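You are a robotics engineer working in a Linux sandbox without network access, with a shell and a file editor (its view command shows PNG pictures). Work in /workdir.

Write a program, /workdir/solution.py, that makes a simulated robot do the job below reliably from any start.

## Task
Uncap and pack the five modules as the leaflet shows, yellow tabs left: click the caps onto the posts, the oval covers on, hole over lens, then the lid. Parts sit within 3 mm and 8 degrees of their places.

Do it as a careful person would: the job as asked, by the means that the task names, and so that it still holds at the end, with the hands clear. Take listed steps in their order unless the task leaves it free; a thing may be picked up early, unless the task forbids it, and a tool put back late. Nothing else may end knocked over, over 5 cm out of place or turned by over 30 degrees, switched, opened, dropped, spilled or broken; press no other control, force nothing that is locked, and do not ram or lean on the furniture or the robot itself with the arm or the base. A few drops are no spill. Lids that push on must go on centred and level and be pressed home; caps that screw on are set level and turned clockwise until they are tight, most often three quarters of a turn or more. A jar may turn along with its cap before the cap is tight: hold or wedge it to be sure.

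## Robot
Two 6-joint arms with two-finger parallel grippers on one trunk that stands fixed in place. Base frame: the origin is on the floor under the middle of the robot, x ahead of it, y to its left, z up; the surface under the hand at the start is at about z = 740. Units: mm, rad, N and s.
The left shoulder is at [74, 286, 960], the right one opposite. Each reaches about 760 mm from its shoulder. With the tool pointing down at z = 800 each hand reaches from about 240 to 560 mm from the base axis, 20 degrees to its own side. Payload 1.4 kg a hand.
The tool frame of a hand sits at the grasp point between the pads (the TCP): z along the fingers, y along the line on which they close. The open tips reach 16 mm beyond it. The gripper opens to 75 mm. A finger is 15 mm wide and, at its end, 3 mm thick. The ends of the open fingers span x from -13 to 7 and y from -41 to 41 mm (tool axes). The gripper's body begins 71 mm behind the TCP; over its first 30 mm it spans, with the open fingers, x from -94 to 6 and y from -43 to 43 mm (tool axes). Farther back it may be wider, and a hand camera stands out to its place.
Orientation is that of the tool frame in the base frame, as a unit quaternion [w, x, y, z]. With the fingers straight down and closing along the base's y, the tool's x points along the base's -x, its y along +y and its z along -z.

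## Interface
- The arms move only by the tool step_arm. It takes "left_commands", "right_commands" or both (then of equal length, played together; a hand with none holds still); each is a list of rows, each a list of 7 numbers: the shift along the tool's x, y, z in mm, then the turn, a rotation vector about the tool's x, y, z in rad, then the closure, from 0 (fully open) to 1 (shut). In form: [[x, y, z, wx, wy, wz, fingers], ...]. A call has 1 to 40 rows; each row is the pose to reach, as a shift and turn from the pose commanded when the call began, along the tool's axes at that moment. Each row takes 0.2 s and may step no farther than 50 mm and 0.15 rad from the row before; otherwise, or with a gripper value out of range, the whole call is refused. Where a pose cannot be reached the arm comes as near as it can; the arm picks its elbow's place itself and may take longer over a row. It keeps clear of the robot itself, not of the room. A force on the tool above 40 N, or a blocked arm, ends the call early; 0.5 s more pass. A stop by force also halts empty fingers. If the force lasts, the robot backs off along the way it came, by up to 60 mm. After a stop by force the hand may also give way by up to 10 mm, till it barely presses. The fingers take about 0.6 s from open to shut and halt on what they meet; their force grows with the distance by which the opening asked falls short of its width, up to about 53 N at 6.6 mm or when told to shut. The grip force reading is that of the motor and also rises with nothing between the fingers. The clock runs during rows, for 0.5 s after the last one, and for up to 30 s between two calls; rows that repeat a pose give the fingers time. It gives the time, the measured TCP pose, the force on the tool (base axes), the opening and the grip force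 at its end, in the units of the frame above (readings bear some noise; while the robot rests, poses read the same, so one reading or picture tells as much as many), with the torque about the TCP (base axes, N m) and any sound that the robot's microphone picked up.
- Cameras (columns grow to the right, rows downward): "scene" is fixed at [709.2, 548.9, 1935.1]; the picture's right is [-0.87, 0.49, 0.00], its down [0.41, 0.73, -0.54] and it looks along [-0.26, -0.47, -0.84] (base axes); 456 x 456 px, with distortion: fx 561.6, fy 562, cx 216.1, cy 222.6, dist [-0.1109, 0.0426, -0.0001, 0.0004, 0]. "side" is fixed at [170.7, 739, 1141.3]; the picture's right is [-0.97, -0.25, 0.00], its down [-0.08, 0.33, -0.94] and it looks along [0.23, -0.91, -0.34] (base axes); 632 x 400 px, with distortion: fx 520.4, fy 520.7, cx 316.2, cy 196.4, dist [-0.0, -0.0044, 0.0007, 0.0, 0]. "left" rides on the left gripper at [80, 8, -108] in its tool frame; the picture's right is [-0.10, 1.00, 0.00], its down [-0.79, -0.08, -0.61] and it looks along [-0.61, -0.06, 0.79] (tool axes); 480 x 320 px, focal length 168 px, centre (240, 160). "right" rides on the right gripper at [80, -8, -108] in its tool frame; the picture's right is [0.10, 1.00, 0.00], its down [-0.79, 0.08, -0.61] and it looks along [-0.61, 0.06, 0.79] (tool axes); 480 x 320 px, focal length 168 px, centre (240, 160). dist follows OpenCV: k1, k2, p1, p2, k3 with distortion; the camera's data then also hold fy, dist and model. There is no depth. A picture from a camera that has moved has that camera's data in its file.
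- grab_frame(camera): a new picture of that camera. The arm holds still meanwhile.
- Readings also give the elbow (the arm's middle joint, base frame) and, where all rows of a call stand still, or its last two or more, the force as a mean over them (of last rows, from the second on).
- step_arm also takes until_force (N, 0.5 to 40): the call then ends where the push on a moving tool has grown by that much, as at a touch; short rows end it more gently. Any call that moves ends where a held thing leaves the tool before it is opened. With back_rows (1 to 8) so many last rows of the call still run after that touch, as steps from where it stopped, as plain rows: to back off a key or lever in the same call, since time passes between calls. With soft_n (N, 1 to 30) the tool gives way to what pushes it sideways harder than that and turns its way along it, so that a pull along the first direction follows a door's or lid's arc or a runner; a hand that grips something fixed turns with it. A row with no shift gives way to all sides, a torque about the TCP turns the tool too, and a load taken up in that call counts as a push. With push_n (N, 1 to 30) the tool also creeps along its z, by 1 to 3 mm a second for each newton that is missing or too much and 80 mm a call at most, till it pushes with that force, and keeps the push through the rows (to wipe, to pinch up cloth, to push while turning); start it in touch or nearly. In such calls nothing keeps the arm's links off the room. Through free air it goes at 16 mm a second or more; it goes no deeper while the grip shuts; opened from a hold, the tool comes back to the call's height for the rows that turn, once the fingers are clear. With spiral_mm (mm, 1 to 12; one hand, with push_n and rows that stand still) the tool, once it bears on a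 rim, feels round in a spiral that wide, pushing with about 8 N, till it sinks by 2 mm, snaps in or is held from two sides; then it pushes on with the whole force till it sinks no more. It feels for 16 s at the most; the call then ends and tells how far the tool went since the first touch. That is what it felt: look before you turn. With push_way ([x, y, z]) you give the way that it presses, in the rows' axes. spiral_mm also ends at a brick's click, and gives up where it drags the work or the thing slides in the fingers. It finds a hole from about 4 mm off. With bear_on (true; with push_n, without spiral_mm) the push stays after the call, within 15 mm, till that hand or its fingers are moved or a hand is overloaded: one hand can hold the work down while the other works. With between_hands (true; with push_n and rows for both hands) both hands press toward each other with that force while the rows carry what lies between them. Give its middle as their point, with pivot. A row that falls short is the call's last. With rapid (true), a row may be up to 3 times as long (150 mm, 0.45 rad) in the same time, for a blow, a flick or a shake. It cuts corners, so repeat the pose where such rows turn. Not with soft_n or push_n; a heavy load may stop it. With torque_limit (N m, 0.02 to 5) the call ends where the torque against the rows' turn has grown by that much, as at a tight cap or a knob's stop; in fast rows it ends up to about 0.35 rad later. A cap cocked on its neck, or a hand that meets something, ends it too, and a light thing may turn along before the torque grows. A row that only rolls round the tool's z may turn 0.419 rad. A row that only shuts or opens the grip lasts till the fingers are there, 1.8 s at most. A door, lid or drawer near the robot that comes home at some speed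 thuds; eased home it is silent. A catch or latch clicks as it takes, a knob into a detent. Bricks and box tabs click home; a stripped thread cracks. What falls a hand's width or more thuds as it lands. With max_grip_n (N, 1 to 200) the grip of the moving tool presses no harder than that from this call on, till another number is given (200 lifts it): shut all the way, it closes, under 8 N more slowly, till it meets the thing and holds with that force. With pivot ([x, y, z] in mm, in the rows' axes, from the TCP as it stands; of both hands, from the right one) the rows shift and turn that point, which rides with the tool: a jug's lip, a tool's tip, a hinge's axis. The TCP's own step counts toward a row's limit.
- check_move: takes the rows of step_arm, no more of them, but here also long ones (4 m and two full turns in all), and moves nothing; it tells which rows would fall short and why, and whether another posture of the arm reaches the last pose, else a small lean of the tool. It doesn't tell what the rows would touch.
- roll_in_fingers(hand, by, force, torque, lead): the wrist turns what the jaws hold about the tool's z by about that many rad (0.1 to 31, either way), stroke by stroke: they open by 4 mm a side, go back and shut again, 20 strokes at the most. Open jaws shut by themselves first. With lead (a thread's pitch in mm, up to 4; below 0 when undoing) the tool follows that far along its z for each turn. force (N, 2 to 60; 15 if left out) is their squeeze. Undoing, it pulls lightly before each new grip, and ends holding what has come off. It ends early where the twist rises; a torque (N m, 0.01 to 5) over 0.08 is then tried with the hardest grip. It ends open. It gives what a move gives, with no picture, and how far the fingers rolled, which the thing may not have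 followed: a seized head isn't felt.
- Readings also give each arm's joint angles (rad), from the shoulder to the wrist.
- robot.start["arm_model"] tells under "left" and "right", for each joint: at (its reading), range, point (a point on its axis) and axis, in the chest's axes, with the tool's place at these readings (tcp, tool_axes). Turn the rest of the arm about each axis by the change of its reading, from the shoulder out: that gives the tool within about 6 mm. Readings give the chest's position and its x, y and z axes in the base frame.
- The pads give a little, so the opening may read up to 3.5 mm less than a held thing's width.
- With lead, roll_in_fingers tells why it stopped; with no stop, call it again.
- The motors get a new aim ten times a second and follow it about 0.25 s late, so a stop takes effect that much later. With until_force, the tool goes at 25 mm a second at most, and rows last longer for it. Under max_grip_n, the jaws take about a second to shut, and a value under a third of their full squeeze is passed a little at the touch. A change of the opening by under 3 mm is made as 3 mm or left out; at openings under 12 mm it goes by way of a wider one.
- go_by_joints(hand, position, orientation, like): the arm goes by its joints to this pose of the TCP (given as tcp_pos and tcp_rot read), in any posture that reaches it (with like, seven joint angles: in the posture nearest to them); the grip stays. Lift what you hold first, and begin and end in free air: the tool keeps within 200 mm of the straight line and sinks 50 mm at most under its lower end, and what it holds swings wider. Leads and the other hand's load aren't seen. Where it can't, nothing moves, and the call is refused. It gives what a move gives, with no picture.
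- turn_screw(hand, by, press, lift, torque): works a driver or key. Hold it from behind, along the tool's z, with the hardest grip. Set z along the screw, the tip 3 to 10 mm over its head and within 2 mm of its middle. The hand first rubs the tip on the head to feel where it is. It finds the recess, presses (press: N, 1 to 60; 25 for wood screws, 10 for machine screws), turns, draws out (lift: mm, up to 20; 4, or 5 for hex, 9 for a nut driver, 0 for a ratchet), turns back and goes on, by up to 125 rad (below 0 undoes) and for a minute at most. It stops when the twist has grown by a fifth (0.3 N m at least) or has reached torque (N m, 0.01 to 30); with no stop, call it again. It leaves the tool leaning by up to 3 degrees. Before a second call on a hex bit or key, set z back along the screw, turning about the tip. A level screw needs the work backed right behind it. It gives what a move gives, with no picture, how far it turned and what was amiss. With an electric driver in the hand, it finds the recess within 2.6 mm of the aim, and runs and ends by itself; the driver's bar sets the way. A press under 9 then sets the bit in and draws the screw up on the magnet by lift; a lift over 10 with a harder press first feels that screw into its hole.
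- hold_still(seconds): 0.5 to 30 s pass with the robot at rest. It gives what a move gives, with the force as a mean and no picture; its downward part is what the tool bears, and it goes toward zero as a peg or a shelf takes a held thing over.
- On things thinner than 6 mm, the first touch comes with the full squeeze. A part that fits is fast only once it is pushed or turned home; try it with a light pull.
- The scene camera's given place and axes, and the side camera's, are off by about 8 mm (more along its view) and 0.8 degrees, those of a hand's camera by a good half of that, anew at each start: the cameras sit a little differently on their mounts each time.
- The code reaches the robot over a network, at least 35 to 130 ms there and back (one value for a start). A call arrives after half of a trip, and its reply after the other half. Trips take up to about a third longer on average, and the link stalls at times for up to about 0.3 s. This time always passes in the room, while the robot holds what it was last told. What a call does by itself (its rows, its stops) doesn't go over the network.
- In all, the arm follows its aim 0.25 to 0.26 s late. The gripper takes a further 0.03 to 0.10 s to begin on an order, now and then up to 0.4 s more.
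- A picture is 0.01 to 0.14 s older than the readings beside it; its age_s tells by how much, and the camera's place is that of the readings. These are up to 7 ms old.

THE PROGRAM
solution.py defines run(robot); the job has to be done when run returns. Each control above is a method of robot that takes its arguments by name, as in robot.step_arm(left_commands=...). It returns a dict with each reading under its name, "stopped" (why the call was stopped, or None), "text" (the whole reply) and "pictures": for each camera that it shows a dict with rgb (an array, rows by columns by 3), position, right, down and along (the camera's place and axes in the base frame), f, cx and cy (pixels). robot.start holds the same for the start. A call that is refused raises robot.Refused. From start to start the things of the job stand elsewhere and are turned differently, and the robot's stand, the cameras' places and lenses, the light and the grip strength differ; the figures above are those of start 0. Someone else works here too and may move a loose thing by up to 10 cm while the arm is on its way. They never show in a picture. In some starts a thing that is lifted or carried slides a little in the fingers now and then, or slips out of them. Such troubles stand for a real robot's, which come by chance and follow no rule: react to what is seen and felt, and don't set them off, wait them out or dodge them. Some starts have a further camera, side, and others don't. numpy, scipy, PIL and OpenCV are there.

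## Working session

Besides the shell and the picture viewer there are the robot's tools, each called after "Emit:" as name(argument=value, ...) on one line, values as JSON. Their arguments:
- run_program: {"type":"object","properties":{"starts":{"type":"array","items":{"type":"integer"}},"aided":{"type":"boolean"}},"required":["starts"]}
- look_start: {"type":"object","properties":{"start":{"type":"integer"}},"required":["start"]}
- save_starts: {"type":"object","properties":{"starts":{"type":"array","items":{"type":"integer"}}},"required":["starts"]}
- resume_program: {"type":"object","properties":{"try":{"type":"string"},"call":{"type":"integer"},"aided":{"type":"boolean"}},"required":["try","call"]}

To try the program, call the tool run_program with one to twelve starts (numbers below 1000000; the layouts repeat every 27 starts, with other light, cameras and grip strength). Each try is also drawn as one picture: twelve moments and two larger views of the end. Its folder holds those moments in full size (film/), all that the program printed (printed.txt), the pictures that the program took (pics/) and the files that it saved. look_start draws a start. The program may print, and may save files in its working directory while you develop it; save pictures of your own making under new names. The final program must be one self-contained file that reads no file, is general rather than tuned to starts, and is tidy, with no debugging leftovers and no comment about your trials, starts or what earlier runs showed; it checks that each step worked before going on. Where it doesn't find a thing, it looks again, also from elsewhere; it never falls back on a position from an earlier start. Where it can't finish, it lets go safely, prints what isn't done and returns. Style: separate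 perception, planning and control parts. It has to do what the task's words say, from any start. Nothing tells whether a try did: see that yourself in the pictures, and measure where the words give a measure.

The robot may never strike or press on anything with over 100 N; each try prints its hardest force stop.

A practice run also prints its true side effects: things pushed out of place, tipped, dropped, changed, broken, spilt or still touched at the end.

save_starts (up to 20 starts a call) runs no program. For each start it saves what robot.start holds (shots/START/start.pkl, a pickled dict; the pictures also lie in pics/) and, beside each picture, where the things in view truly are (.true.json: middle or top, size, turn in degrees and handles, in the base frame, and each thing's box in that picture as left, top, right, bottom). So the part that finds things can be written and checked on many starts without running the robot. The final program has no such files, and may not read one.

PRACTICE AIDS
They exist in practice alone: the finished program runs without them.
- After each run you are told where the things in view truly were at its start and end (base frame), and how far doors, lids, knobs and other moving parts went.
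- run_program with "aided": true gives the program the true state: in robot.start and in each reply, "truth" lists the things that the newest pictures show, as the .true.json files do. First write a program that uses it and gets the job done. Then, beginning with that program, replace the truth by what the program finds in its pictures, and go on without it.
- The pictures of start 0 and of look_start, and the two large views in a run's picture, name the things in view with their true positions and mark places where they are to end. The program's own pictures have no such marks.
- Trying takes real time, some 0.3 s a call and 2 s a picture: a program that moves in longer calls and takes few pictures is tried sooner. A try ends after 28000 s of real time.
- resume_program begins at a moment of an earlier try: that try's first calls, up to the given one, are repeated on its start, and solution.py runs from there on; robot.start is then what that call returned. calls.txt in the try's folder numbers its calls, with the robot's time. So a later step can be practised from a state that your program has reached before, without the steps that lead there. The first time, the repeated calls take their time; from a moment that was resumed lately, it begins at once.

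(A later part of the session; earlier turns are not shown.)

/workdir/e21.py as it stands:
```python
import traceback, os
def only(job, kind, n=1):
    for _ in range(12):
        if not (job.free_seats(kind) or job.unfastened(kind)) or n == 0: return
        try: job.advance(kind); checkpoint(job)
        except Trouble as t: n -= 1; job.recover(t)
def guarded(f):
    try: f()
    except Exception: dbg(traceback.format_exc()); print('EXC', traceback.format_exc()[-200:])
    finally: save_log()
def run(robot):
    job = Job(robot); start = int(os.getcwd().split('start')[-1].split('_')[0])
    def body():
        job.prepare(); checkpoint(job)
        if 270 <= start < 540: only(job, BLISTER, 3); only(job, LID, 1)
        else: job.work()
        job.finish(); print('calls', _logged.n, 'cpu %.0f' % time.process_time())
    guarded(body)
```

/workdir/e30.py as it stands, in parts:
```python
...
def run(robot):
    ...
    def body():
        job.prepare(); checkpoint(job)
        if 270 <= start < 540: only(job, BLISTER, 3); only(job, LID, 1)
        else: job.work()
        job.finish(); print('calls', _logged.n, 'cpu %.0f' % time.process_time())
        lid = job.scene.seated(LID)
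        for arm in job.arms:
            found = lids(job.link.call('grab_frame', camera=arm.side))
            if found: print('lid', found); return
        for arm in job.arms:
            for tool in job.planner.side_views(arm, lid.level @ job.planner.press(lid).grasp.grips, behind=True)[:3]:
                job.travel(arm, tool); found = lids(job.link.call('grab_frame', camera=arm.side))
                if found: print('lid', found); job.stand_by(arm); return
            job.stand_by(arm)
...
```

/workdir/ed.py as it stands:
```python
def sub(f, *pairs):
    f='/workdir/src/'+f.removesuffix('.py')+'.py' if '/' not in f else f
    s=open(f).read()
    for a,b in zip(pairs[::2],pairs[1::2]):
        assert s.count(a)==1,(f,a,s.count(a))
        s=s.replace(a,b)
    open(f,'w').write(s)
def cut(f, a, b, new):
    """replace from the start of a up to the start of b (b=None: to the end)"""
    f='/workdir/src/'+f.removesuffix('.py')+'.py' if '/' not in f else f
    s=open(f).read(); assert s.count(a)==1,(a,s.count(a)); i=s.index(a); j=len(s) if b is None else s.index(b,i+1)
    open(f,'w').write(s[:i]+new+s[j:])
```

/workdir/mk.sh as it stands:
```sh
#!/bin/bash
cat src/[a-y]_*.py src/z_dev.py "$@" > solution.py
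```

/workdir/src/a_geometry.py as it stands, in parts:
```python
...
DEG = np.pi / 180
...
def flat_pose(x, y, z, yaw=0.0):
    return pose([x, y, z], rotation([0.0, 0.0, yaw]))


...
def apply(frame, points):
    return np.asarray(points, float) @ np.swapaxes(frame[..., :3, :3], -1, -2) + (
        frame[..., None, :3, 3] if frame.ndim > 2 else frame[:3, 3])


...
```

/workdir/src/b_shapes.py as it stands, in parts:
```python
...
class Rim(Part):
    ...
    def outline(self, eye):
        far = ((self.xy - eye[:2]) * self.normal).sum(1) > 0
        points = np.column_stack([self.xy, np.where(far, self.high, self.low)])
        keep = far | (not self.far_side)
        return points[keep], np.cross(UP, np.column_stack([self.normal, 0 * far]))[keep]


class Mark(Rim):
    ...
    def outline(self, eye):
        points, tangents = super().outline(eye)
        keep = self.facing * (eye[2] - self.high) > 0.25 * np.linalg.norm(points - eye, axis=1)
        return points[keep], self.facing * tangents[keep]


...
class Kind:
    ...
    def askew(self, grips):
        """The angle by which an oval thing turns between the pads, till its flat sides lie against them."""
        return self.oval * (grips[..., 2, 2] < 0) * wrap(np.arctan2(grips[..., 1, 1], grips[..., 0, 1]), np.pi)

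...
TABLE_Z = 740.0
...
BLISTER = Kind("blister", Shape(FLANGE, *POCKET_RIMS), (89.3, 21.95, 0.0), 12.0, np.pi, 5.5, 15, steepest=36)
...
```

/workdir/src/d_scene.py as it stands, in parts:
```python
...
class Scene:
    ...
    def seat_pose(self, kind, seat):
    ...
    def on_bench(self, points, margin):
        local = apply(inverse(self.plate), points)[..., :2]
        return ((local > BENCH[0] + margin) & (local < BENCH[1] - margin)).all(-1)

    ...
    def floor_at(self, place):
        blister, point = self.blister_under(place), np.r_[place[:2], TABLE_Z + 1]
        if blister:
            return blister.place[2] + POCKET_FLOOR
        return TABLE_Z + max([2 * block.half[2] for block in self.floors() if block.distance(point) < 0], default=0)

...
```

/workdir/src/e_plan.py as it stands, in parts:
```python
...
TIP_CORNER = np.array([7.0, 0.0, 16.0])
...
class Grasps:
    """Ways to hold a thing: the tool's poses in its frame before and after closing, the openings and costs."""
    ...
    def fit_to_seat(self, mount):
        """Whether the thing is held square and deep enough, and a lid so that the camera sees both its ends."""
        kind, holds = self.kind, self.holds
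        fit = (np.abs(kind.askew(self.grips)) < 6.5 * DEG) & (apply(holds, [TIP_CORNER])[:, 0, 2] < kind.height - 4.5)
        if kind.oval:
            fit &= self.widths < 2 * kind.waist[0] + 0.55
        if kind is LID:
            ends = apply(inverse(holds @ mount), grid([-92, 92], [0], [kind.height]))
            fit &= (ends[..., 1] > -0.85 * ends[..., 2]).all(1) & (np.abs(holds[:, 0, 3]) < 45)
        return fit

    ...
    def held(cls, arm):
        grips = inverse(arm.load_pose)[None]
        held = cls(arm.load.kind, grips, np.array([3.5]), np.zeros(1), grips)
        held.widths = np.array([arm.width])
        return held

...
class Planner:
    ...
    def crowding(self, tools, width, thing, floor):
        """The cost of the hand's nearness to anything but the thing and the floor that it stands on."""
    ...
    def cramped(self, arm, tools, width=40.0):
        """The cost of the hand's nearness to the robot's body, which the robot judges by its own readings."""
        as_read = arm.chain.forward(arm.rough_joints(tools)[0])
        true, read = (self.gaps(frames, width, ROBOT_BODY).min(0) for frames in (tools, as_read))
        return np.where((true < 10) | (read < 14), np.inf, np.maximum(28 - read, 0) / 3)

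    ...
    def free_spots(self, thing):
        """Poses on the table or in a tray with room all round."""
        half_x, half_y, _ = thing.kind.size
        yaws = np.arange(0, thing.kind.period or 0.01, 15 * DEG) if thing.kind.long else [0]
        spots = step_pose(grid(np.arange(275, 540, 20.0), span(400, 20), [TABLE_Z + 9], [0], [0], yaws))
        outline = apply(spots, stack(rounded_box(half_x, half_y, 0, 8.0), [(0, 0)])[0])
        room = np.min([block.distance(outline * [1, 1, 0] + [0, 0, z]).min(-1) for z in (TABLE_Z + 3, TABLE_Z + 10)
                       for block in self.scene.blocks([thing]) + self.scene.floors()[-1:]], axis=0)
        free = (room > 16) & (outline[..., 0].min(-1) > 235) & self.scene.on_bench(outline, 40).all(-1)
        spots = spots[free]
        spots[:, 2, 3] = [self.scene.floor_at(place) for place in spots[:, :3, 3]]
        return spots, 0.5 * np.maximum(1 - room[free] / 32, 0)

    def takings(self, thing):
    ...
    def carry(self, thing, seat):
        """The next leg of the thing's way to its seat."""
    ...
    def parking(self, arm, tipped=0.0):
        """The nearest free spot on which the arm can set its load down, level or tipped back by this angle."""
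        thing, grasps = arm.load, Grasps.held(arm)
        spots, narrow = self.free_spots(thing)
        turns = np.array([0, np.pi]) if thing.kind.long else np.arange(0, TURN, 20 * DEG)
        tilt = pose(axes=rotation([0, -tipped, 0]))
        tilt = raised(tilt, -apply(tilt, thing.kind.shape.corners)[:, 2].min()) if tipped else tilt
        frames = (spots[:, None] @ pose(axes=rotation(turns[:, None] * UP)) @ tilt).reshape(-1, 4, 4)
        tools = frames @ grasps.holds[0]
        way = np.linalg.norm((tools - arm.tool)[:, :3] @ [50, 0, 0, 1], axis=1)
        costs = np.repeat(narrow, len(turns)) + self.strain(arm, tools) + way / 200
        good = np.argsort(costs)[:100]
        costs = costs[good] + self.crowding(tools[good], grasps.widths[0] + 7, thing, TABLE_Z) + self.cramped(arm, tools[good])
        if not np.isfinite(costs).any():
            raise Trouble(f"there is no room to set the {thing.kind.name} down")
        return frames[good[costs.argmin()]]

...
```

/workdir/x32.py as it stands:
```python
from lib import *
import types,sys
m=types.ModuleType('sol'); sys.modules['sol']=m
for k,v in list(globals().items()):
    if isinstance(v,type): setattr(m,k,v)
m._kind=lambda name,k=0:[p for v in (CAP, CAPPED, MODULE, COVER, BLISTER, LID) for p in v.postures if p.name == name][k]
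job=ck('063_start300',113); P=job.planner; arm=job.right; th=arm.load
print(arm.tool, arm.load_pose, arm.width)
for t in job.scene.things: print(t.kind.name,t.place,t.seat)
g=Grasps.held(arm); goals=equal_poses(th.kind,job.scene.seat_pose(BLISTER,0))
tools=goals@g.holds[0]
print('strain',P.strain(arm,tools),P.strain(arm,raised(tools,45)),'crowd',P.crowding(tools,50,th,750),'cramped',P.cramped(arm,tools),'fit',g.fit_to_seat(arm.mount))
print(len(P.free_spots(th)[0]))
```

View /workdir/v/a.png

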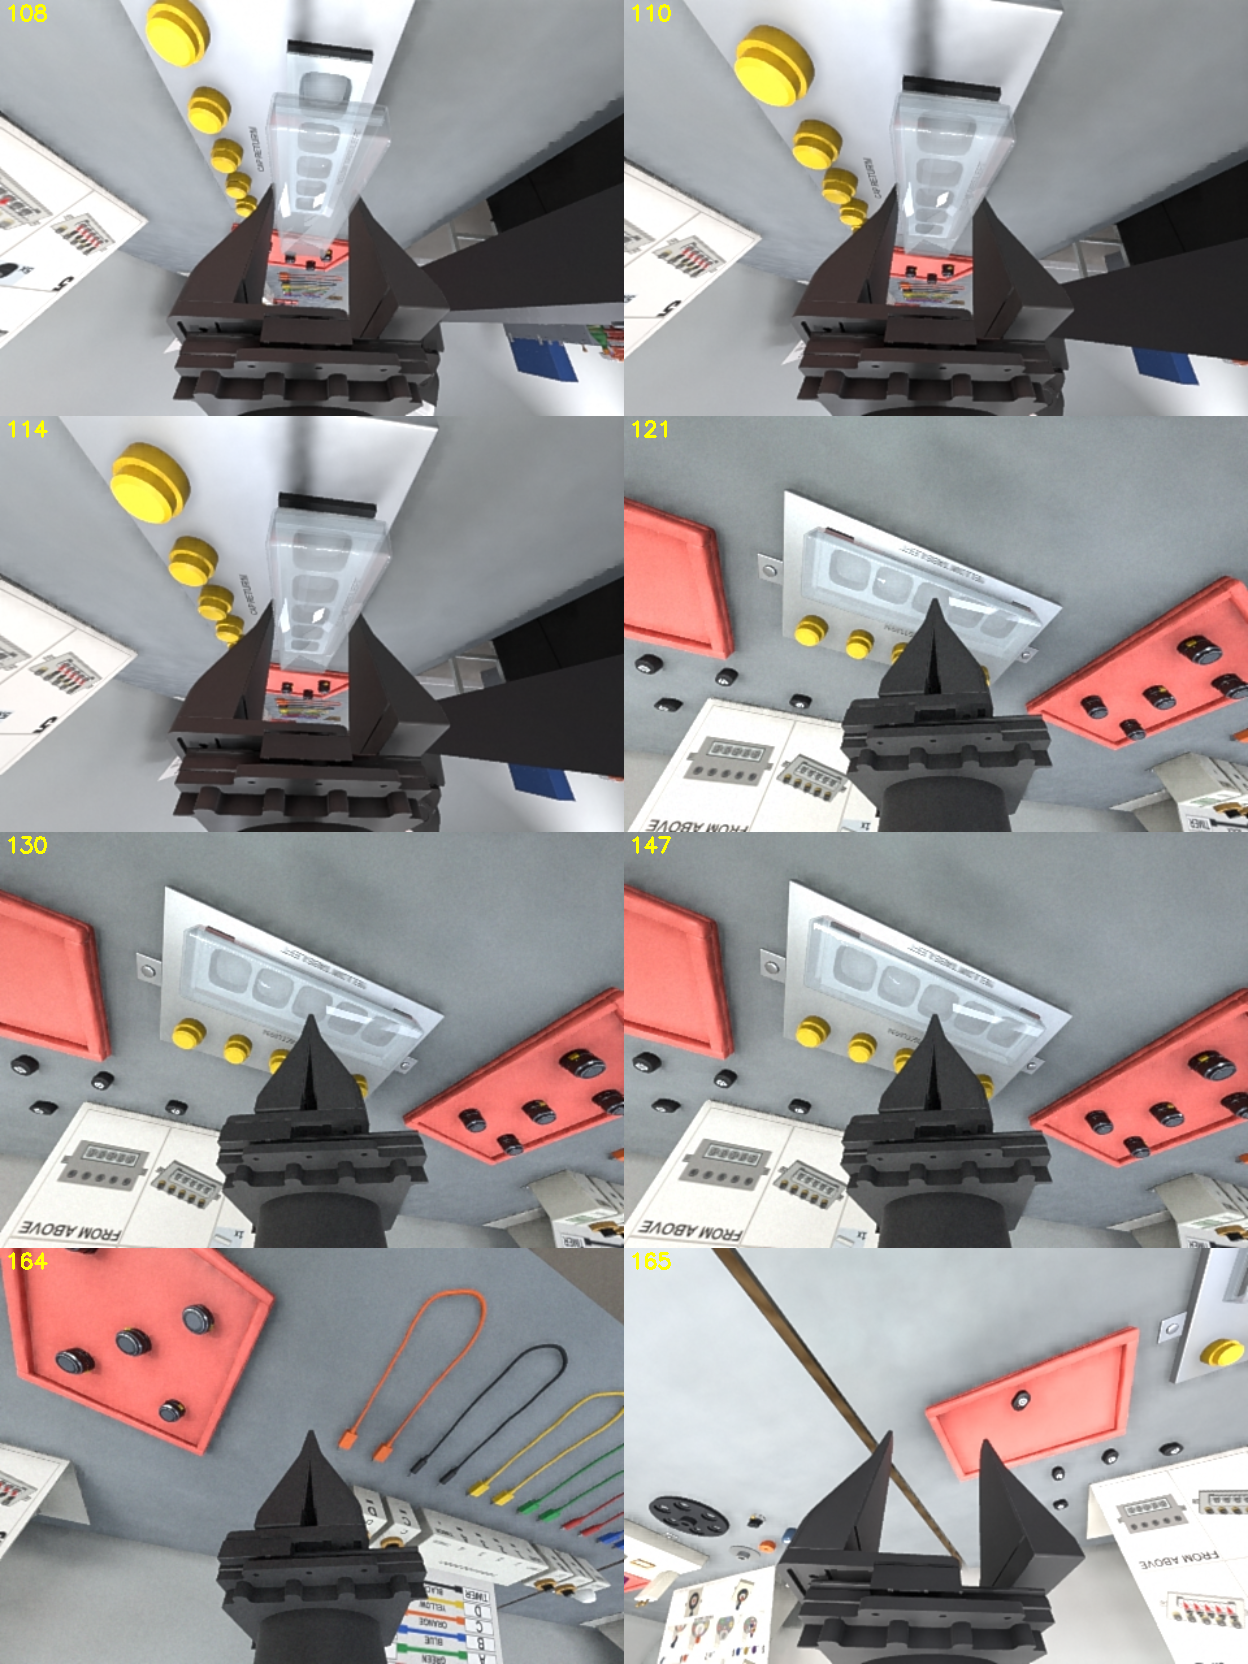

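```bash
cd /workdir; sed -n 188,333p src/g_skills.py; sed -n 368,400p src/g_skills.py; grep -n "class Thing" -A40 src/d_scene.py
```

```text
        if thing and arm.width < thing.kind.thinnest - 5:
            arm.load = None
            raise Lost(thing, "slipped out of the fingers")

    def check_load(self, arm, fresh=False):
        """See that the load is still in the fingers, and how it sits there; gives the shot."""
        self.feel_load(arm)
        thing, kind, turns, shot = arm.load, arm.load.kind, [0.0], self.look(arm)
        if kind is MODULE and not fresh:    # its outline is lost in the shade of a pocket
            return shot
        if fresh and kind.oval and DEG < abs(kind.askew(inverse(arm.load_pose))) < 60 * DEG:
            turns = np.linspace(0, kind.askew(inverse(arm.load_pose)), 9)
        spread = [0.8, 0.2, 0.8, 0.01, 0.03, 0.03] if fresh else [0.15, 0.15, 0.15, 0.005, 0.02, 0.015]
        spin, sinking = np.kron(np.eye(2), arm.load_pose[:3, :3]), np.r_[thing.pose[2, :3], 0, 0, 0]
        held, slid = Thing(kind, thing.pose), Thing(kind, thing.pose)
        held.doubt(spin.T @ np.diag(np.square(spread)) @ spin + 0.7 * np.outer(sinking, sinking))
        slid.doubt(16 * held.covariance)
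        share, enough = held.refine(shot, float(len(turns) > 1), turns, enough=0.38), 0.5 if kind is LID else 0.6
        if share < enough and slid.refine(shot, 7, turns, enough=max(enough, share + 0.27)):
            held = slid
        elif not share:
            raise Trouble(f"the {kind.name} has shifted in the fingers")
        dbg('    in hand', held is slid, '%.2f' % share, inverse(arm.tool)[:3, :3] @ (held.pose - thing.pose)[:3, 3], pose_step(inverse(thing.pose) @ held.pose)[3:] / DEG)  # DEV
        thing.pose, thing.covariance = held.pose, held.covariance
        if kind is MODULE:
            thing.find_front(shot, 7 * DEG)
        arm.load_pose = inverse(arm.tool) @ thing.pose
        show(self, 'held', thing)  # DEV
        return shot

    # ---- taking and letting go

    def close_on(self, arm, thing, squeeze):
        """Shut the fingers, and feel that the thing is between them; gives the arm."""
        grip = inverse(thing.pose) @ arm.tool
        width, opening = thing.kind.width(grip), arm.width
        if thing.kind is COVER and abs(thing.kind.askew(grip)) > 10 * DEG:      # a hard squeeze could shoot it away as it turns
            arm.set_width(0, max_grip_n=5)
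        arm.set_width(0, max_grip_n=squeeze)
        dbg('    closed', arm.width, 'expected %.1f' % width)  # DEV
        if not thing.kind.thinnest - 5 < arm.width < width + 3:
            arm.set_width(opening)
            raise Trouble(f"the fingers did not close on the {thing.kind.name}")
        arm.load, arm.load_pose = thing, inverse(arm.tool) @ thing.pose
        if thing.kind.long or thing.kind is MODULE and arm.width < MODULE.thinnest + 1:
            arm.load_pose = inverse(thing.kind.squared(inverse(arm.load_pose)))
        arm.load_pose[1, 3] = 0.0
        return arm

    def let_go(self, arm, gap=4.0):
        self.carry_along()
        arm.set_width(arm.width + 1 + 2 * gap)
        arm.load = None

    def approach(self, thing, plan_for):
        """Bring a hand close over the thing, as the plan has it, which is made anew if the thing lies otherwise."""
        for attempt in range(4):
            plan, kind, before = plan_for(thing), thing.kind, thing.pose
            if plan.arm is None:
                raise Lost(thing, "seems to be out of reach")
            arm, grip = plan.arm, plan.grasp.grips
            dbg('  plan', kind.name, arm.side, 'cost %.1f' % plan.cost, 'final', plan.final, 'lean %.0f' % (180 - tilt_of(grip) / DEG), 'askew %.0f' % (kind.askew(grip) / DEG), 'open %.1f' % plan.grasp.openings, None if plan.goal is None else plan.goal[:3, 3])  # DEV
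            self.stand_by(self.planner.other(arm))
            arm.closure = 1 - plan.grasp.openings / Arm.OPEN
            self.look_over(arm, thing, grip)
            if thing.kind.name != kind.name:
                raise Trouble(f"what seemed a {kind.name} is a {thing.kind.name}")
            if self.unmoved(thing, before):
                clear, seen = max(kind.height - apply(grip, TIP_CORNER)[2], 0), False
                for height in (clear + 18, clear + 5):
                    self.move(arm, raised(thing.level @ grip, height))
                    seen |= self.sight(arm, thing, 3)
                if (seen or attempt > 0) and self.unmoved(thing, before, 1.6):
                    return plan
        raise Trouble(f"the {thing.kind.name} does not show clearly")

    @staticmethod
    def unmoved(thing, before, leeway=1.0):
        """Whether a plan for the thing's former pose still holds. The ends of the clear lid show only roughly."""
        change = pose_step(inverse(before) @ thing.pose)
        return np.linalg.norm(change[:2] / [4 if thing.kind is LID else 1, 1]) < 5 * leeway and abs(change[5]) < 10 * DEG * leeway

    def feel_top(self, arm, thing, goal):
        """Touch the thing's top with shut fingers; puts its height right, and gives the change."""
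        opening, top = Arm.OPEN * (1 - arm.closure), thing.place[2] + thing.kind.height
        touching = raised(goal, top - apply(goal, TIP_CORNER)[2])
        self.move(arm, raised(touching, 8), 40)
        arm.settle(raised(touching, 8), 1.5, 3, (1, 1, 0.2, 10, 10, 10))
        arm.set_width(5)
        self.move(arm, raised(touching, -7), 20)
        change = float(np.clip(hand_points(arm.tool, arm.width)[:, 2].min() + Arm.GIVE - top, -4, 4))
        dbg('    top %.1f' % (hand_points(arm.tool, arm.width)[:, 2].min() - top), (arm.tool - touching)[:3, 3], arm.force)  # DEV
        self.move(arm, raised(touching, change + 6), 40, 0)
        arm.set_width(opening)
        thing.pose = raised(thing.pose, change)
        return change

    def descend(self, arm, goal, tolerance):
        """Take the hand to just above the goal, and straight down to it."""
        arm.settle(raised(goal, (arm.tool - goal)[2, 3]), tolerance, 4, (1, 1, 0.2, 10, 10, 10))
        dbg('    hovering', (arm.tool - goal)[:3, 3])  # DEV
        self.move(arm, goal, 30)
        dbg('    arrived', (arm.tool - goal)[:3, 3], arm.force)  # DEV

    def reach_into_pocket(self, arm, goal):
        """Feel for the narrow room between a thing and the walls of its pocket; gives the pose in which the tips got in."""
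        for aside in (0.0, 1.2, -1.2, 2.4, -2.4):
            beside = goal @ pose([0, aside, 0])
            self.descend(arm, beside, 0.6)
            if (arm.tool - goal)[2, 3] < 2.2:
                return beside
            self.move(arm, raised(arm.tool, 7), 30)
        raise Trouble("the fingers find no room in the pocket")

    def grip(self, thing, plan_for):
        """Shut a hand on a thing where it lies; gives that arm."""
        plan = self.approach(thing, plan_for)
        arm, goal, gap = plan.arm, thing.level @ plan.grasp.grips, plan.grasp.gaps
        if thing.kind is CAPPED:    # the fingers must take the cap alone, or their squeeze may pop it off
            goal = raised(goal, self.feel_top(arm, thing, goal))
        if self.scene.pocketed(thing):
            goal = self.reach_into_pocket(arm, goal)
        else:
            self.descend(arm, goal, 0.3 * gap + 0.6)
        arm.settle(goal, 2.0 if thing.kind is LID else min(0.3 * gap + 0.2, 1.0))
        dbg('    settled', (arm.tool - goal)[:3, 3])  # DEV
        for higher in (2.0, 4.0) if thing.kind is MODULE else ():      # the tips may meet its wider base
            with contextlib.suppress(Trouble):
                return self.close_on(arm, thing, thing.kind.squeeze)
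            arm.settle(raised(goal, higher), 0.8)
        return self.close_on(arm, thing, thing.kind.squeeze)

    def lift(self, arm):
        self.move(arm, raised(arm.tool, 22), 50)
        self.check_load(arm, fresh=True)
        overhang = ROBOT_FRONT + 15 - arm.load.hull[:, 0].min()
        if overhang > 0:
            self.move(arm, shifted(arm.tool, [overhang, 0, 0]), 40, 0)
        return arm

    def take(self, thing, plan_for):
        """Pick a thing up; gives the arm that has it."""
        return self.lift(self.grip(thing, plan_for))

    # ---- setting down

        dbg('    stands', (thing.pose - goal)[:3, 3])  # DEV
        if thing.place[2] < goal[2, 3] + 7:
            return True
        self.scene.strangers.append(Block(goal, thing.kind.size[0] + 12, thing.kind.size[1] + 12, 20))
        self.move(arm, raised(arm.tool, 20), 30, 0)
        return False

    def set_down(self, arm, goal):
        """Leave the load on this spot, or on another if that is taken."""
        thing = arm.load
        self.stand_by(self.planner.other(arm))
        goals = (self.planner.parking(arm) if attempt else goal for attempt in range(4))
        goal = next((goal for goal in goals if self.lower_onto(arm, goal)), None)
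        if goal is None:
            raise Trouble(f"there is no free spot for the {thing.kind.name}")
        self.let_go(arm)
        thing.pose, thing.propped = flat_pose(*thing.place[:2], goal[2, 3], yaw_of(thing.pose)), False
        self.move(arm, raised(arm.tool, 40))
        self.recognise(arm, thing)

    def lay_down(self, arm):
        """Get rid of the load, whichever way up it is held, close over a free spot."""
        self.stand_by(self.planner.other(arm))
        tool, spots = arm.station(0.0, 330, 900), self.planner.free_spots(arm.load)[0][:, :3, 3]
        spot = spots[np.linalg.norm(spots - tool[:3, 3], axis=1).argmin()]
        tool = pose(spot, tool[:3, :3])
        tool = raised(tool, spot[2] - self.planner.lowest(arm, tool) - 6)
        self.travel(arm, tool)
        self.let_go(arm)
        self.move(arm, raised(arm.tool, 40))

    def find_foot(self, arm, spot):
        """Stand the load on a known floor for a moment: one camera cannot tell how deep in the fingers it sits."""
18:class Thing:
19-    """A part of the job, with its pose and the covariance of that pose."""
20-
21-    def __init__(self, kind, frame, score=1.0):
22-        self.kind, self.pose, self.seat = kind, frame, None
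23-        self.kinds, self.score = (kind,), score             # what it may yet turn out to be, and how well it showed
24-        self.front = 0.0                                    # the evidence that it faces as the pose has it
25-        self.home = False                                   # whether it is known to be fast in its seat
26-        self.failures = self.presses = 0
27-        self.propped = kind.long and frame[2, 3] > TABLE_Z + 2
28-        self.doubt()
29-
30-    def doubt(self, spread=None):
31-        spread = spread if spread is not None else PROPPED if self.propped else LOOSE
32-        self.covariance = np.diag(np.square(spread)) if np.ndim(spread) == 1 else spread
33-        self.seen_from = None
34-
35-    @property
36-    def place(self):
37-        return self.pose[:3, 3]
38-
39-    @property
40-    def level(self):
41-        """Its pose without the slight tilt that stems from errors of sight."""
42-        return self.pose if self.propped and self.seat is None else flat_pose(*self.place, yaw_of(self.pose))
43-
44-    @property
45-    def hull(self):
46-        return apply(self.pose, self.kind.shape.corners)
47-
48-    @property
49-    def footing(self):
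50-        """The height of the highest side of its foot."""
51-        return self.place[2] + np.max(np.abs(self.pose[2, :2]) * self.kind.size[:2])
52-
53-    @property
54-    def block(self):
55-        half_x, half_y, radius = self.kind.size if self.seat is None else self.kind.waist
56-        block = Block(self.pose, half_x, half_y, self.kind.height, radius)
57-        if self.kind is BLISTER:
58-            return Hollowed(block, [Block(self.pose @ frame, POCKET_HALF, POCKET_HALF, 40, 8.2) for frame in POCKETS])
```

```bash
cd /workdir; cp -r src src_bak12; cat > ed21.py <<'E'
from ed import *
sub('e_plan', """        fit = (np.abs(kind.askew(self.grips)) < 6.5 * DEG) & (apply(holds, [TIP_CORNER])[:, 0, 2] < kind.height - 4.5)
""", """        depth = kind.height - apply(holds, [TIP_CORNER])[:, 0, 2]
        fit = (np.abs(kind.askew(self.grips)) < 6.5 * DEG) & (depth > (2.0 if kind.long else 4.5))
""",
"""        \"\"\"The nearest free spot on which the arm can set its load down, level or tipped back by this angle.\"\"\"
        thing, grasps = arm.load, Grasps.held(arm)
        spots, narrow = self.free_spots(thing)
""", """        \"\"\"The nearest free spot on which the arm can set its load down, level or tipped back by this angle.\"\"\"
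        thing, grasps = arm.load, Grasps.held(arm)
        spots, narrow = self.free_spots(thing)
        if thing.kind.long and thing.stood is not None:
            spots, narrow = np.concatenate([spots, [thing.stood]]), np.append(narrow, 3.0)
""",
"""        good = np.argsort(costs)[:100]
        costs = costs[good] + self.crowding(tools[good], grasps.widths[0] + 7, thing, TABLE_Z) + self.cramped(arm, tools[good])
""", """        good = np.argsort(costs)[:200]
        costs = costs[good] + self.crowding(tools[good], grasps.widths[0] + 7, thing, TABLE_Z) + self.cramped(arm, tools[good])
""",
"""        free = (room > 16) & (outline[..., 0].min(-1) > 235) & self.scene.on_bench(outline, 40).all(-1)
        spots = spots[free]
        spots[:, 2, 3] = [self.scene.floor_at(place) for place in spots[:, :3, 3]]
        return spots, 0.5 * np.maximum(1 - room[free] / 32, 0)
""", """        free = (room > (8 if thing.kind.long else 16)) & (outline[..., 0].min(-1) > 235)
        free &= self.scene.on_bench(outline, 40).all(-1)
        spots, room = spots[free], room[free]
        spots[:, 2, 3] = [self.scene.floor_at(place) for place in spots[:, :3, 3]]
        return spots, 0.5 * np.maximum(1 - room / 32, 0) + 3 * np.maximum(1 - room / 16, 0)
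""")
sub('d_scene', """        self.failures = self.presses = 0
""", """        self.stood = None                                   # its pose before it was picked up from a level floor
        self.failures = self.presses = 0
""")
sub('g_skills', """        arm, goal, gap = plan.arm, thing.level @ plan.grasp.grips, plan.grasp.gaps
""", """        arm, goal, gap = plan.arm, thing.level @ plan.grasp.grips, plan.grasp.gaps
        thing.stood = None if thing.propped else thing.level
""")
E
python ed21.py; cat >> x32.py <<'E'
th.stood=flat_pose(239.3,-14.6,740,120*DEG)
print(P.carry(th,job.scene.seat_pose(BLISTER,0)).cost, P.parking(arm))
P.free_spots=lambda t:(np.zeros((0,4,4)),np.zeros(0))
print(P.parking(arm))
E
python x32.py | tail -11; grep -n "^MISHAPS" src/*.py
```

```text
cover [ 460.85 -478.41  740.08] None
strain [inf  0.] [ inf 0.06] crowd [0. 0.] cramped [0. 0.] fit [ True]
39
0.05806894912226168 [[ -0.   1.   0. 275.]
 [ -1.  -0.   0.  40.]
 [  0.   0.   1. 740.]
 [  0.   0.   0.   1.]]
[[ -0.5   -0.87   0.   239.3 ]
 [  0.87  -0.5    0.   -14.6 ]
 [  0.     0.     1.   740.  ]
 [  0.     0.     0.     1.  ]]
src/e_plan.py:34:MISHAPS = (Trouble, ArithmeticError, AttributeError, LookupError, TypeError, ValueError, cv2.error)
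```

```bash
cd /workdir; sed -i 's/only(job, LID, 1)/only(job, LID, 4)/' e30.py; ./mk.sh e30.py
```

```text
(no output)
```

Emit:
run_program(starts=[300,303,304,308], aided=true)

```text
start 300: the program ran to its end; ended at 417 s after 182 calls; force stops 0; side effects: none; picture: runs/064_start300/film.png
truly, at the start (base frame, mm): blister strip middle [239.0, -15.0, 746.0], turned 120.0 degrees; sample module middle [375.0, 360.0, 758.0], turned -58.0 degrees; sample module middle [365.0, 255.0, 758.0], turned -153.0 degrees; sample module middle [310.0, 311.0, 758.0], turned 17.0 degrees; sample module middle [253.0, 366.0, 758.0], turned -113.0 degrees; sample module middle [243.0, 260.0, 758.0], turned 67.0 degrees; round transport cap middle [375.0, 360.0, 765.0], turned -58.0 degrees; oval face cover middle [410.0, -260.0, 753.0], turned -169.0 degrees; round transport cap middle [365.0, 255.0, 765.0], turned -153.0 degrees; oval face cover middle [402.0, -346.0, 753.0], turned 55.0 degrees; round transport cap middle [310.0, 311.0, 765.0], turned 17.0 degrees; oval face cover middle [471.0, -319.0, 753.0], turned 167.0 degrees; round transport cap middle [253.0, 366.0, 765.0], turned -113.0 degrees; oval face cover middle [305.0, -333.0, 745.0], turned 123.0 degrees; round transport cap middle [243.0, 260.0, 765.0], turned 67.0 degrees; oval face cover middle [460.0, -477.0, 745.0], turned 21.0 degrees
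truly, at the end (base frame, mm): blister strip middle [345.0, -19.0, 756.0], turned -90.0 degrees; sample module middle [375.0, 360.0, 758.0], turned -58.0 degrees; sample module middle [365.0, 255.0, 758.0], turned -153.0 degrees; sample module middle [310.0, 311.0, 758.0], turned 17.0 degrees; sample module middle [253.0, 366.0, 758.0], turned -113.0 degrees; sample module middle [243.0, 260.0, 758.0], turned 67.0 degrees; round transport cap middle [375.0, 360.0, 765.0], turned -58.0 degrees; oval face cover middle [410.0, -260.0, 753.0], turned -169.0 degrees; round transport cap middle [365.0, 255.0, 765.0], turned -153.0 degrees; oval face cover middle [402.0, -346.0, 753.0], turned 55.0 degrees; round transport cap middle [310.0, 311.0, 765.0], turned 17.0 degrees; oval face cover middle [471.0, -319.0, 753.0], turned 167.0 degrees; round transport cap middle [253.0, 366.0, 765.0], turned -113.0 degrees; oval face cover middle [305.0, -333.0, 745.0], turned 123.0 degrees; round transport cap middle [243.0, 260.0, 765.0], turned 67.0 degrees; oval face cover middle [460.0, -477.0, 745.0], turned 21.0 degrees
Not done: 5 caps on the posts, 5 modules in the pockets, 5 covers on the modules
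calls 167 cpu 62

start 303: the program ran to its end; ended at 330 s after 156 calls; force stops 0; side effects: none; picture: runs/064_start303/film.png
truly, at the start (base frame, mm): blister strip middle [308.0, -359.0, 746.0], turned -97.0 degrees; sample module middle [437.0, 296.0, 758.0], turned -65.0 degrees; sample module middle [414.0, 194.0, 758.0], turned -160.0 degrees; sample module middle [367.0, 255.0, 758.0], turned 10.0 degrees; sample module middle [317.0, 317.0, 758.0], turned -120.0 degrees; sample module middle [294.0, 213.0, 758.0], turned 60.0 degrees; round transport cap middle [437.0, 296.0, 765.0], turned -65.0 degrees; oval face cover middle [547.0, -251.0, 745.0], turned 74.0 degrees; round transport cap middle [414.0, 194.0, 765.0], turned -160.0 degrees; oval face cover middle [567.0, -168.0, 745.0], turned 174.0 degrees; round transport cap middle [367.0, 255.0, 765.0], turned 10.0 degrees; oval face cover middle [553.0, -327.0, 745.0], turned 79.0 degrees; round transport cap middle [317.0, 317.0, 765.0], turned -120.0 degrees; oval face cover middle [394.0, -364.0, 753.0], turned -136.0 degrees; round transport cap middle [294.0, 213.0, 765.0], turned 60.0 degrees; oval face cover middle [640.0, -329.0, 745.0], turned 10.0 degrees
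truly, at the end (base frame, mm): blister strip middle [346.0, -70.0, 756.0], turned -90.0 degrees; sample module middle [437.0, 296.0, 758.0], turned -65.0 degrees; sample module middle [414.0, 194.0, 758.0], turned -160.0 degrees; sample module middle [367.0, 255.0, 758.0], turned 10.0 degrees; sample module middle [317.0, 317.0, 758.0], turned -120.0 degrees; sample module middle [294.0, 213.0, 758.0], turned 60.0 degrees; round transport cap middle [437.0, 296.0, 765.0], turned -65.0 degrees; oval face cover middle [547.0, -251.0, 745.0], turned 74.0 degrees; round transport cap middle [414.0, 194.0, 765.0], turned -160.0 degrees; oval face cover middle [567.0, -168.0, 745.0], turned 174.0 degrees; round transport cap middle [367.0, 255.0, 765.0], turned 10.0 degrees; oval face cover middle [553.0, -327.0, 745.0], turned 79.0 degrees; round transport cap middle [317.0, 317.0, 765.0], turned -120.0 degrees; oval face cover middle [394.0, -364.0, 753.0], turned -136.0 degrees; round transport cap middle [294.0, 213.0, 765.0], turned 60.0 degrees; oval face cover middle [640.0, -329.0, 745.0], turned 10.0 degrees
Not done: 5 caps on the posts, 5 modules in the pockets, 5 covers on the modules
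calls 140 cpu 59

start 304: the program ran to its end; ended at 365 s after 166 calls; force stops 0; side effects: none; picture: runs/064_start304/film.png
truly, at the start (base frame, mm): blister strip middle [239.0, -186.0, 746.0], turned -68.0 degrees; sample module middle [361.0, 274.0, 758.0], turned -35.0 degrees; sample module middle [394.0, 175.0, 758.0], turned -130.0 degrees; sample module middle [321.0, 203.0, 758.0], turned 40.0 degrees; sample module middle [247.0, 231.0, 758.0], turned -90.0 degrees; sample module middle [280.0, 129.0, 758.0], turned 90.0 degrees; round transport cap middle [361.0, 274.0, 765.0], turned -35.0 degrees; oval face cover middle [412.0, -300.0, 753.0], turned 29.0 degrees; round transport cap middle [394.0, 175.0, 765.0], turned -130.0 degrees; oval face cover middle [564.0, -189.0, 745.0], turned 15.0 degrees; round transport cap middle [321.0, 203.0, 765.0], turned 40.0 degrees; oval face cover middle [547.0, -270.0, 745.0], turned -172.0 degrees; round transport cap middle [247.0, 231.0, 765.0], turned -90.0 degrees; oval face cover middle [459.0, -431.0, 753.0], turned -18.0 degrees; round transport cap middle [280.0, 129.0, 765.0], turned 90.0 degrees; oval face cover middle [551.0, -520.0, 745.0], turned 99.0 degrees
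truly, at the end (base frame, mm): blister strip middle [346.0, -70.0, 756.0], turned 90.0 degrees; sample module middle [361.0, 274.0, 758.0], turned -35.0 degrees; sample module middle [394.0, 175.0, 758.0], turned -130.0 degrees; sample module middle [321.0, 203.0, 758.0], turned 40.0 degrees; sample module middle [247.0, 231.0, 758.0], turned -90.0 degrees; sample module middle [280.0, 129.0, 758.0], turned 90.0 degrees; round transport cap middle [361.0, 274.0, 765.0], turned -35.0 degrees; oval face cover middle [412.0, -300.0, 753.0], turned 29.0 degrees; round transport cap middle [394.0, 175.0, 765.0], turned -130.0 degrees; oval face cover middle [564.0, -189.0, 745.0], turned 15.0 degrees; round transport cap middle [321.0, 203.0, 765.0], turned 40.0 degrees; oval face cover middle [547.0, -270.0, 745.0], turned -172.0 degrees; round transport cap middle [247.0, 231.0, 765.0], turned -90.0 degrees; oval face cover middle [459.0, -431.0, 753.0], turned -18.0 degrees; round transport cap middle [280.0, 129.0, 765.0], turned 90.0 degrees; oval face cover middle [551.0, -520.0, 745.0], turned 99.0 degrees
Not done: 5 caps on the posts, 5 modules in the pockets, 5 covers on the modules
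calls 150 cpu 56
EXC ~~~~~~~~~^^^^^^^^^^^
  File "solution.py", line 2214, in travel
    raise Trouble(f"the {arm.side} hand did not get through: {reply['stopped']}")
sol.Trouble: the right hand did not get through: None

start 308: the program ran to its end; ended at 334 s after 153 calls; force stops 0; side effects: none; picture: runs/064_start308/film.png
truly, at the start (base frame, mm): blister strip middle [338.0, -218.0, 746.0], turned -91.0 degrees; sample module middle [507.0, 408.0, 758.0], turned -56.0 degrees; sample module middle [501.0, 303.0, 758.0], turned -151.0 degrees; sample module middle [444.0, 356.0, 758.0], turned 19.0 degrees; sample module middle [385.0, 409.0, 758.0], turned -111.0 degrees; sample module middle [379.0, 302.0, 758.0], turned 69.0 degrees; round transport cap middle [507.0, 408.0, 765.0], turned -56.0 degrees; oval face cover middle [555.0, -44.0, 745.0], turned 67.0 degrees; round transport cap middle [501.0, 303.0, 765.0], turned -151.0 degrees; oval face cover middle [427.0, -252.0, 753.0], turned -155.0 degrees; round transport cap middle [444.0, 356.0, 765.0], turned 19.0 degrees; oval face cover middle [468.0, -297.0, 753.0], turned 80.0 degrees; round transport cap middle [385.0, 409.0, 765.0], turned -111.0 degrees; oval face cover middle [574.0, -166.0, 745.0], turned 42.0 degrees; round transport cap middle [379.0, 302.0, 765.0], turned 69.0 degrees; oval face cover middle [437.0, -351.0, 753.0], turned 23.0 degrees
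truly, at the end (base frame, mm): blister strip middle [395.0, 30.0, 756.0], turned -90.0 degrees; sample module middle [507.0, 408.0, 758.0], turned -56.0 degrees; sample module middle [501.0, 303.0, 758.0], turned -151.0 degrees; sample module middle [444.0, 356.0, 758.0], turned 19.0 degrees; sample module middle [385.0, 409.0, 758.0], turned -111.0 degrees; sample module middle [379.0, 302.0, 758.0], turned 69.0 degrees; round transport cap middle [507.0, 408.0, 765.0], turned -56.0 degrees; oval face cover middle [555.0, -44.0, 745.0], turned 67.0 degrees; round transport cap middle [501.0, 303.0, 765.0], turned -151.0 degrees; oval face cover middle [427.0, -252.0, 753.0], turned -155.0 degrees; round transport cap middle [444.0, 356.0, 765.0], turned 19.0 degrees; oval face cover middle [468.0, -297.0, 753.0], turned 80.0 degrees; round transport cap middle [385.0, 409.0, 765.0], turned -111.0 degrees; oval face cover middle [574.0, -166.0, 745.0], turned 42.0 degrees; round transport cap middle [379.0, 302.0, 765.0], turned 69.0 degrees; oval face cover middle [437.0, -351.0, 753.0], turned 23.0 degrees
Not done: 5 caps on the posts, 5 modules in the pockets, 5 covers on the modules
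calls 137 cpu 53
EXC ~~~~~~~~~^^^^^^^^^^^
  File "solution.py", line 2214, in travel
    raise Trouble(f"the {arm.side} hand did not get through: {reply['stopped']}")
sol.Trouble: the right hand did not get through: None
```

```bash
cd /workdir; for d in runs/064_*; do echo "== $d"; grep "TROUBLE" $d/dev.txt; grep -A40 "deliver lid" $d/dev.txt | grep "push\|heard\|gauge\|hovers" | cut -c1-150; done; for d in runs/0[2-3]*_start2[7-9]?; do grep -A1 "heard: snap" $d/dev.txt | grep push | tail -1; done
```

```text
== runs/064_start300
    gauge 0.0 0.239 0.173 0.44
    gauged [-0.2   0.05 -0.15 -0.18 -0.5  -0.03]
    hovers [ 0.15 -0.25  7.84  0.15 -0.09 -0.09]
    push 6 [-1.6  3.7  9.2] [341.93 -18.89 791.95] 0.0
    push 10 [-0.2 -1.4 13.3] [341.73 -19.12 791.26] 0.0
   # 164 step_arm None ['heard: snap']
    push 15 [-1.3  0.3 18.8] [341.38 -19.28 789.46] 0.0
== runs/064_start303
    gauge -0.5 0.221 0.152 0.31
    gauged [-0.79  0.38 -1.76 -1.6  -0.97 -0.55]
    hovers [ 0.31 -0.18  8.5  -0.03  0.09 -0.1 ]
   # 137 step_arm None ['heard: snap']
    push 6 [-0.3 -0.6  9.2] [341.06 -70.51 791.38] 0.0
== runs/064_start304
    gauge -10.0 0.297 0.289 0.67
    gauge -10.0 0.311 0.303 0.57
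    gauge -10.0 0.315 0.285 0.58
    gauged [-9.8  -0.08  0.27  0.12 -0.64 -0.01]
    hovers [ 0.34  0.04  8.64  0.18 -0.16  0.1 ]
    push 6 [ 0.  -0.6  9.4] [341.51 -70.36 791.25] 0.0
   # 145 step_arm None ['heard: snap']
    push 10 [-4.4  0.3 13.7] [340.45 -70.06 789.06] 0.0
== runs/064_start308
    gauge 0.5 0.263 0.213 0.39
    gauged [ 0.28  0.09  1.81 -0.3  -0.13  0.24]
    hovers [-0.33  0.11  8.85  0.26 -0.01 -0.07]
    push 6 [-0.3  0.   9.6] [395.44  28.29 791.76] 0.0
    push 10 [-2.1  0.7 14.2] [394.98  28.38 790.59] 0.0
   # 132 step_arm None ['heard: snap']
    push 15 [-1.4 -0.7 18.7] [394.85  28.2  789.07] 0.0grep: runs/0[2-3]*_start2[7-9]?/dev.txt: No such file or directory
```

```bash
cd /workdir; ./mk.sh e21.py; df -h . | tail -1
```

```text
/dev/vda        252G   33G   49G  41% /
```

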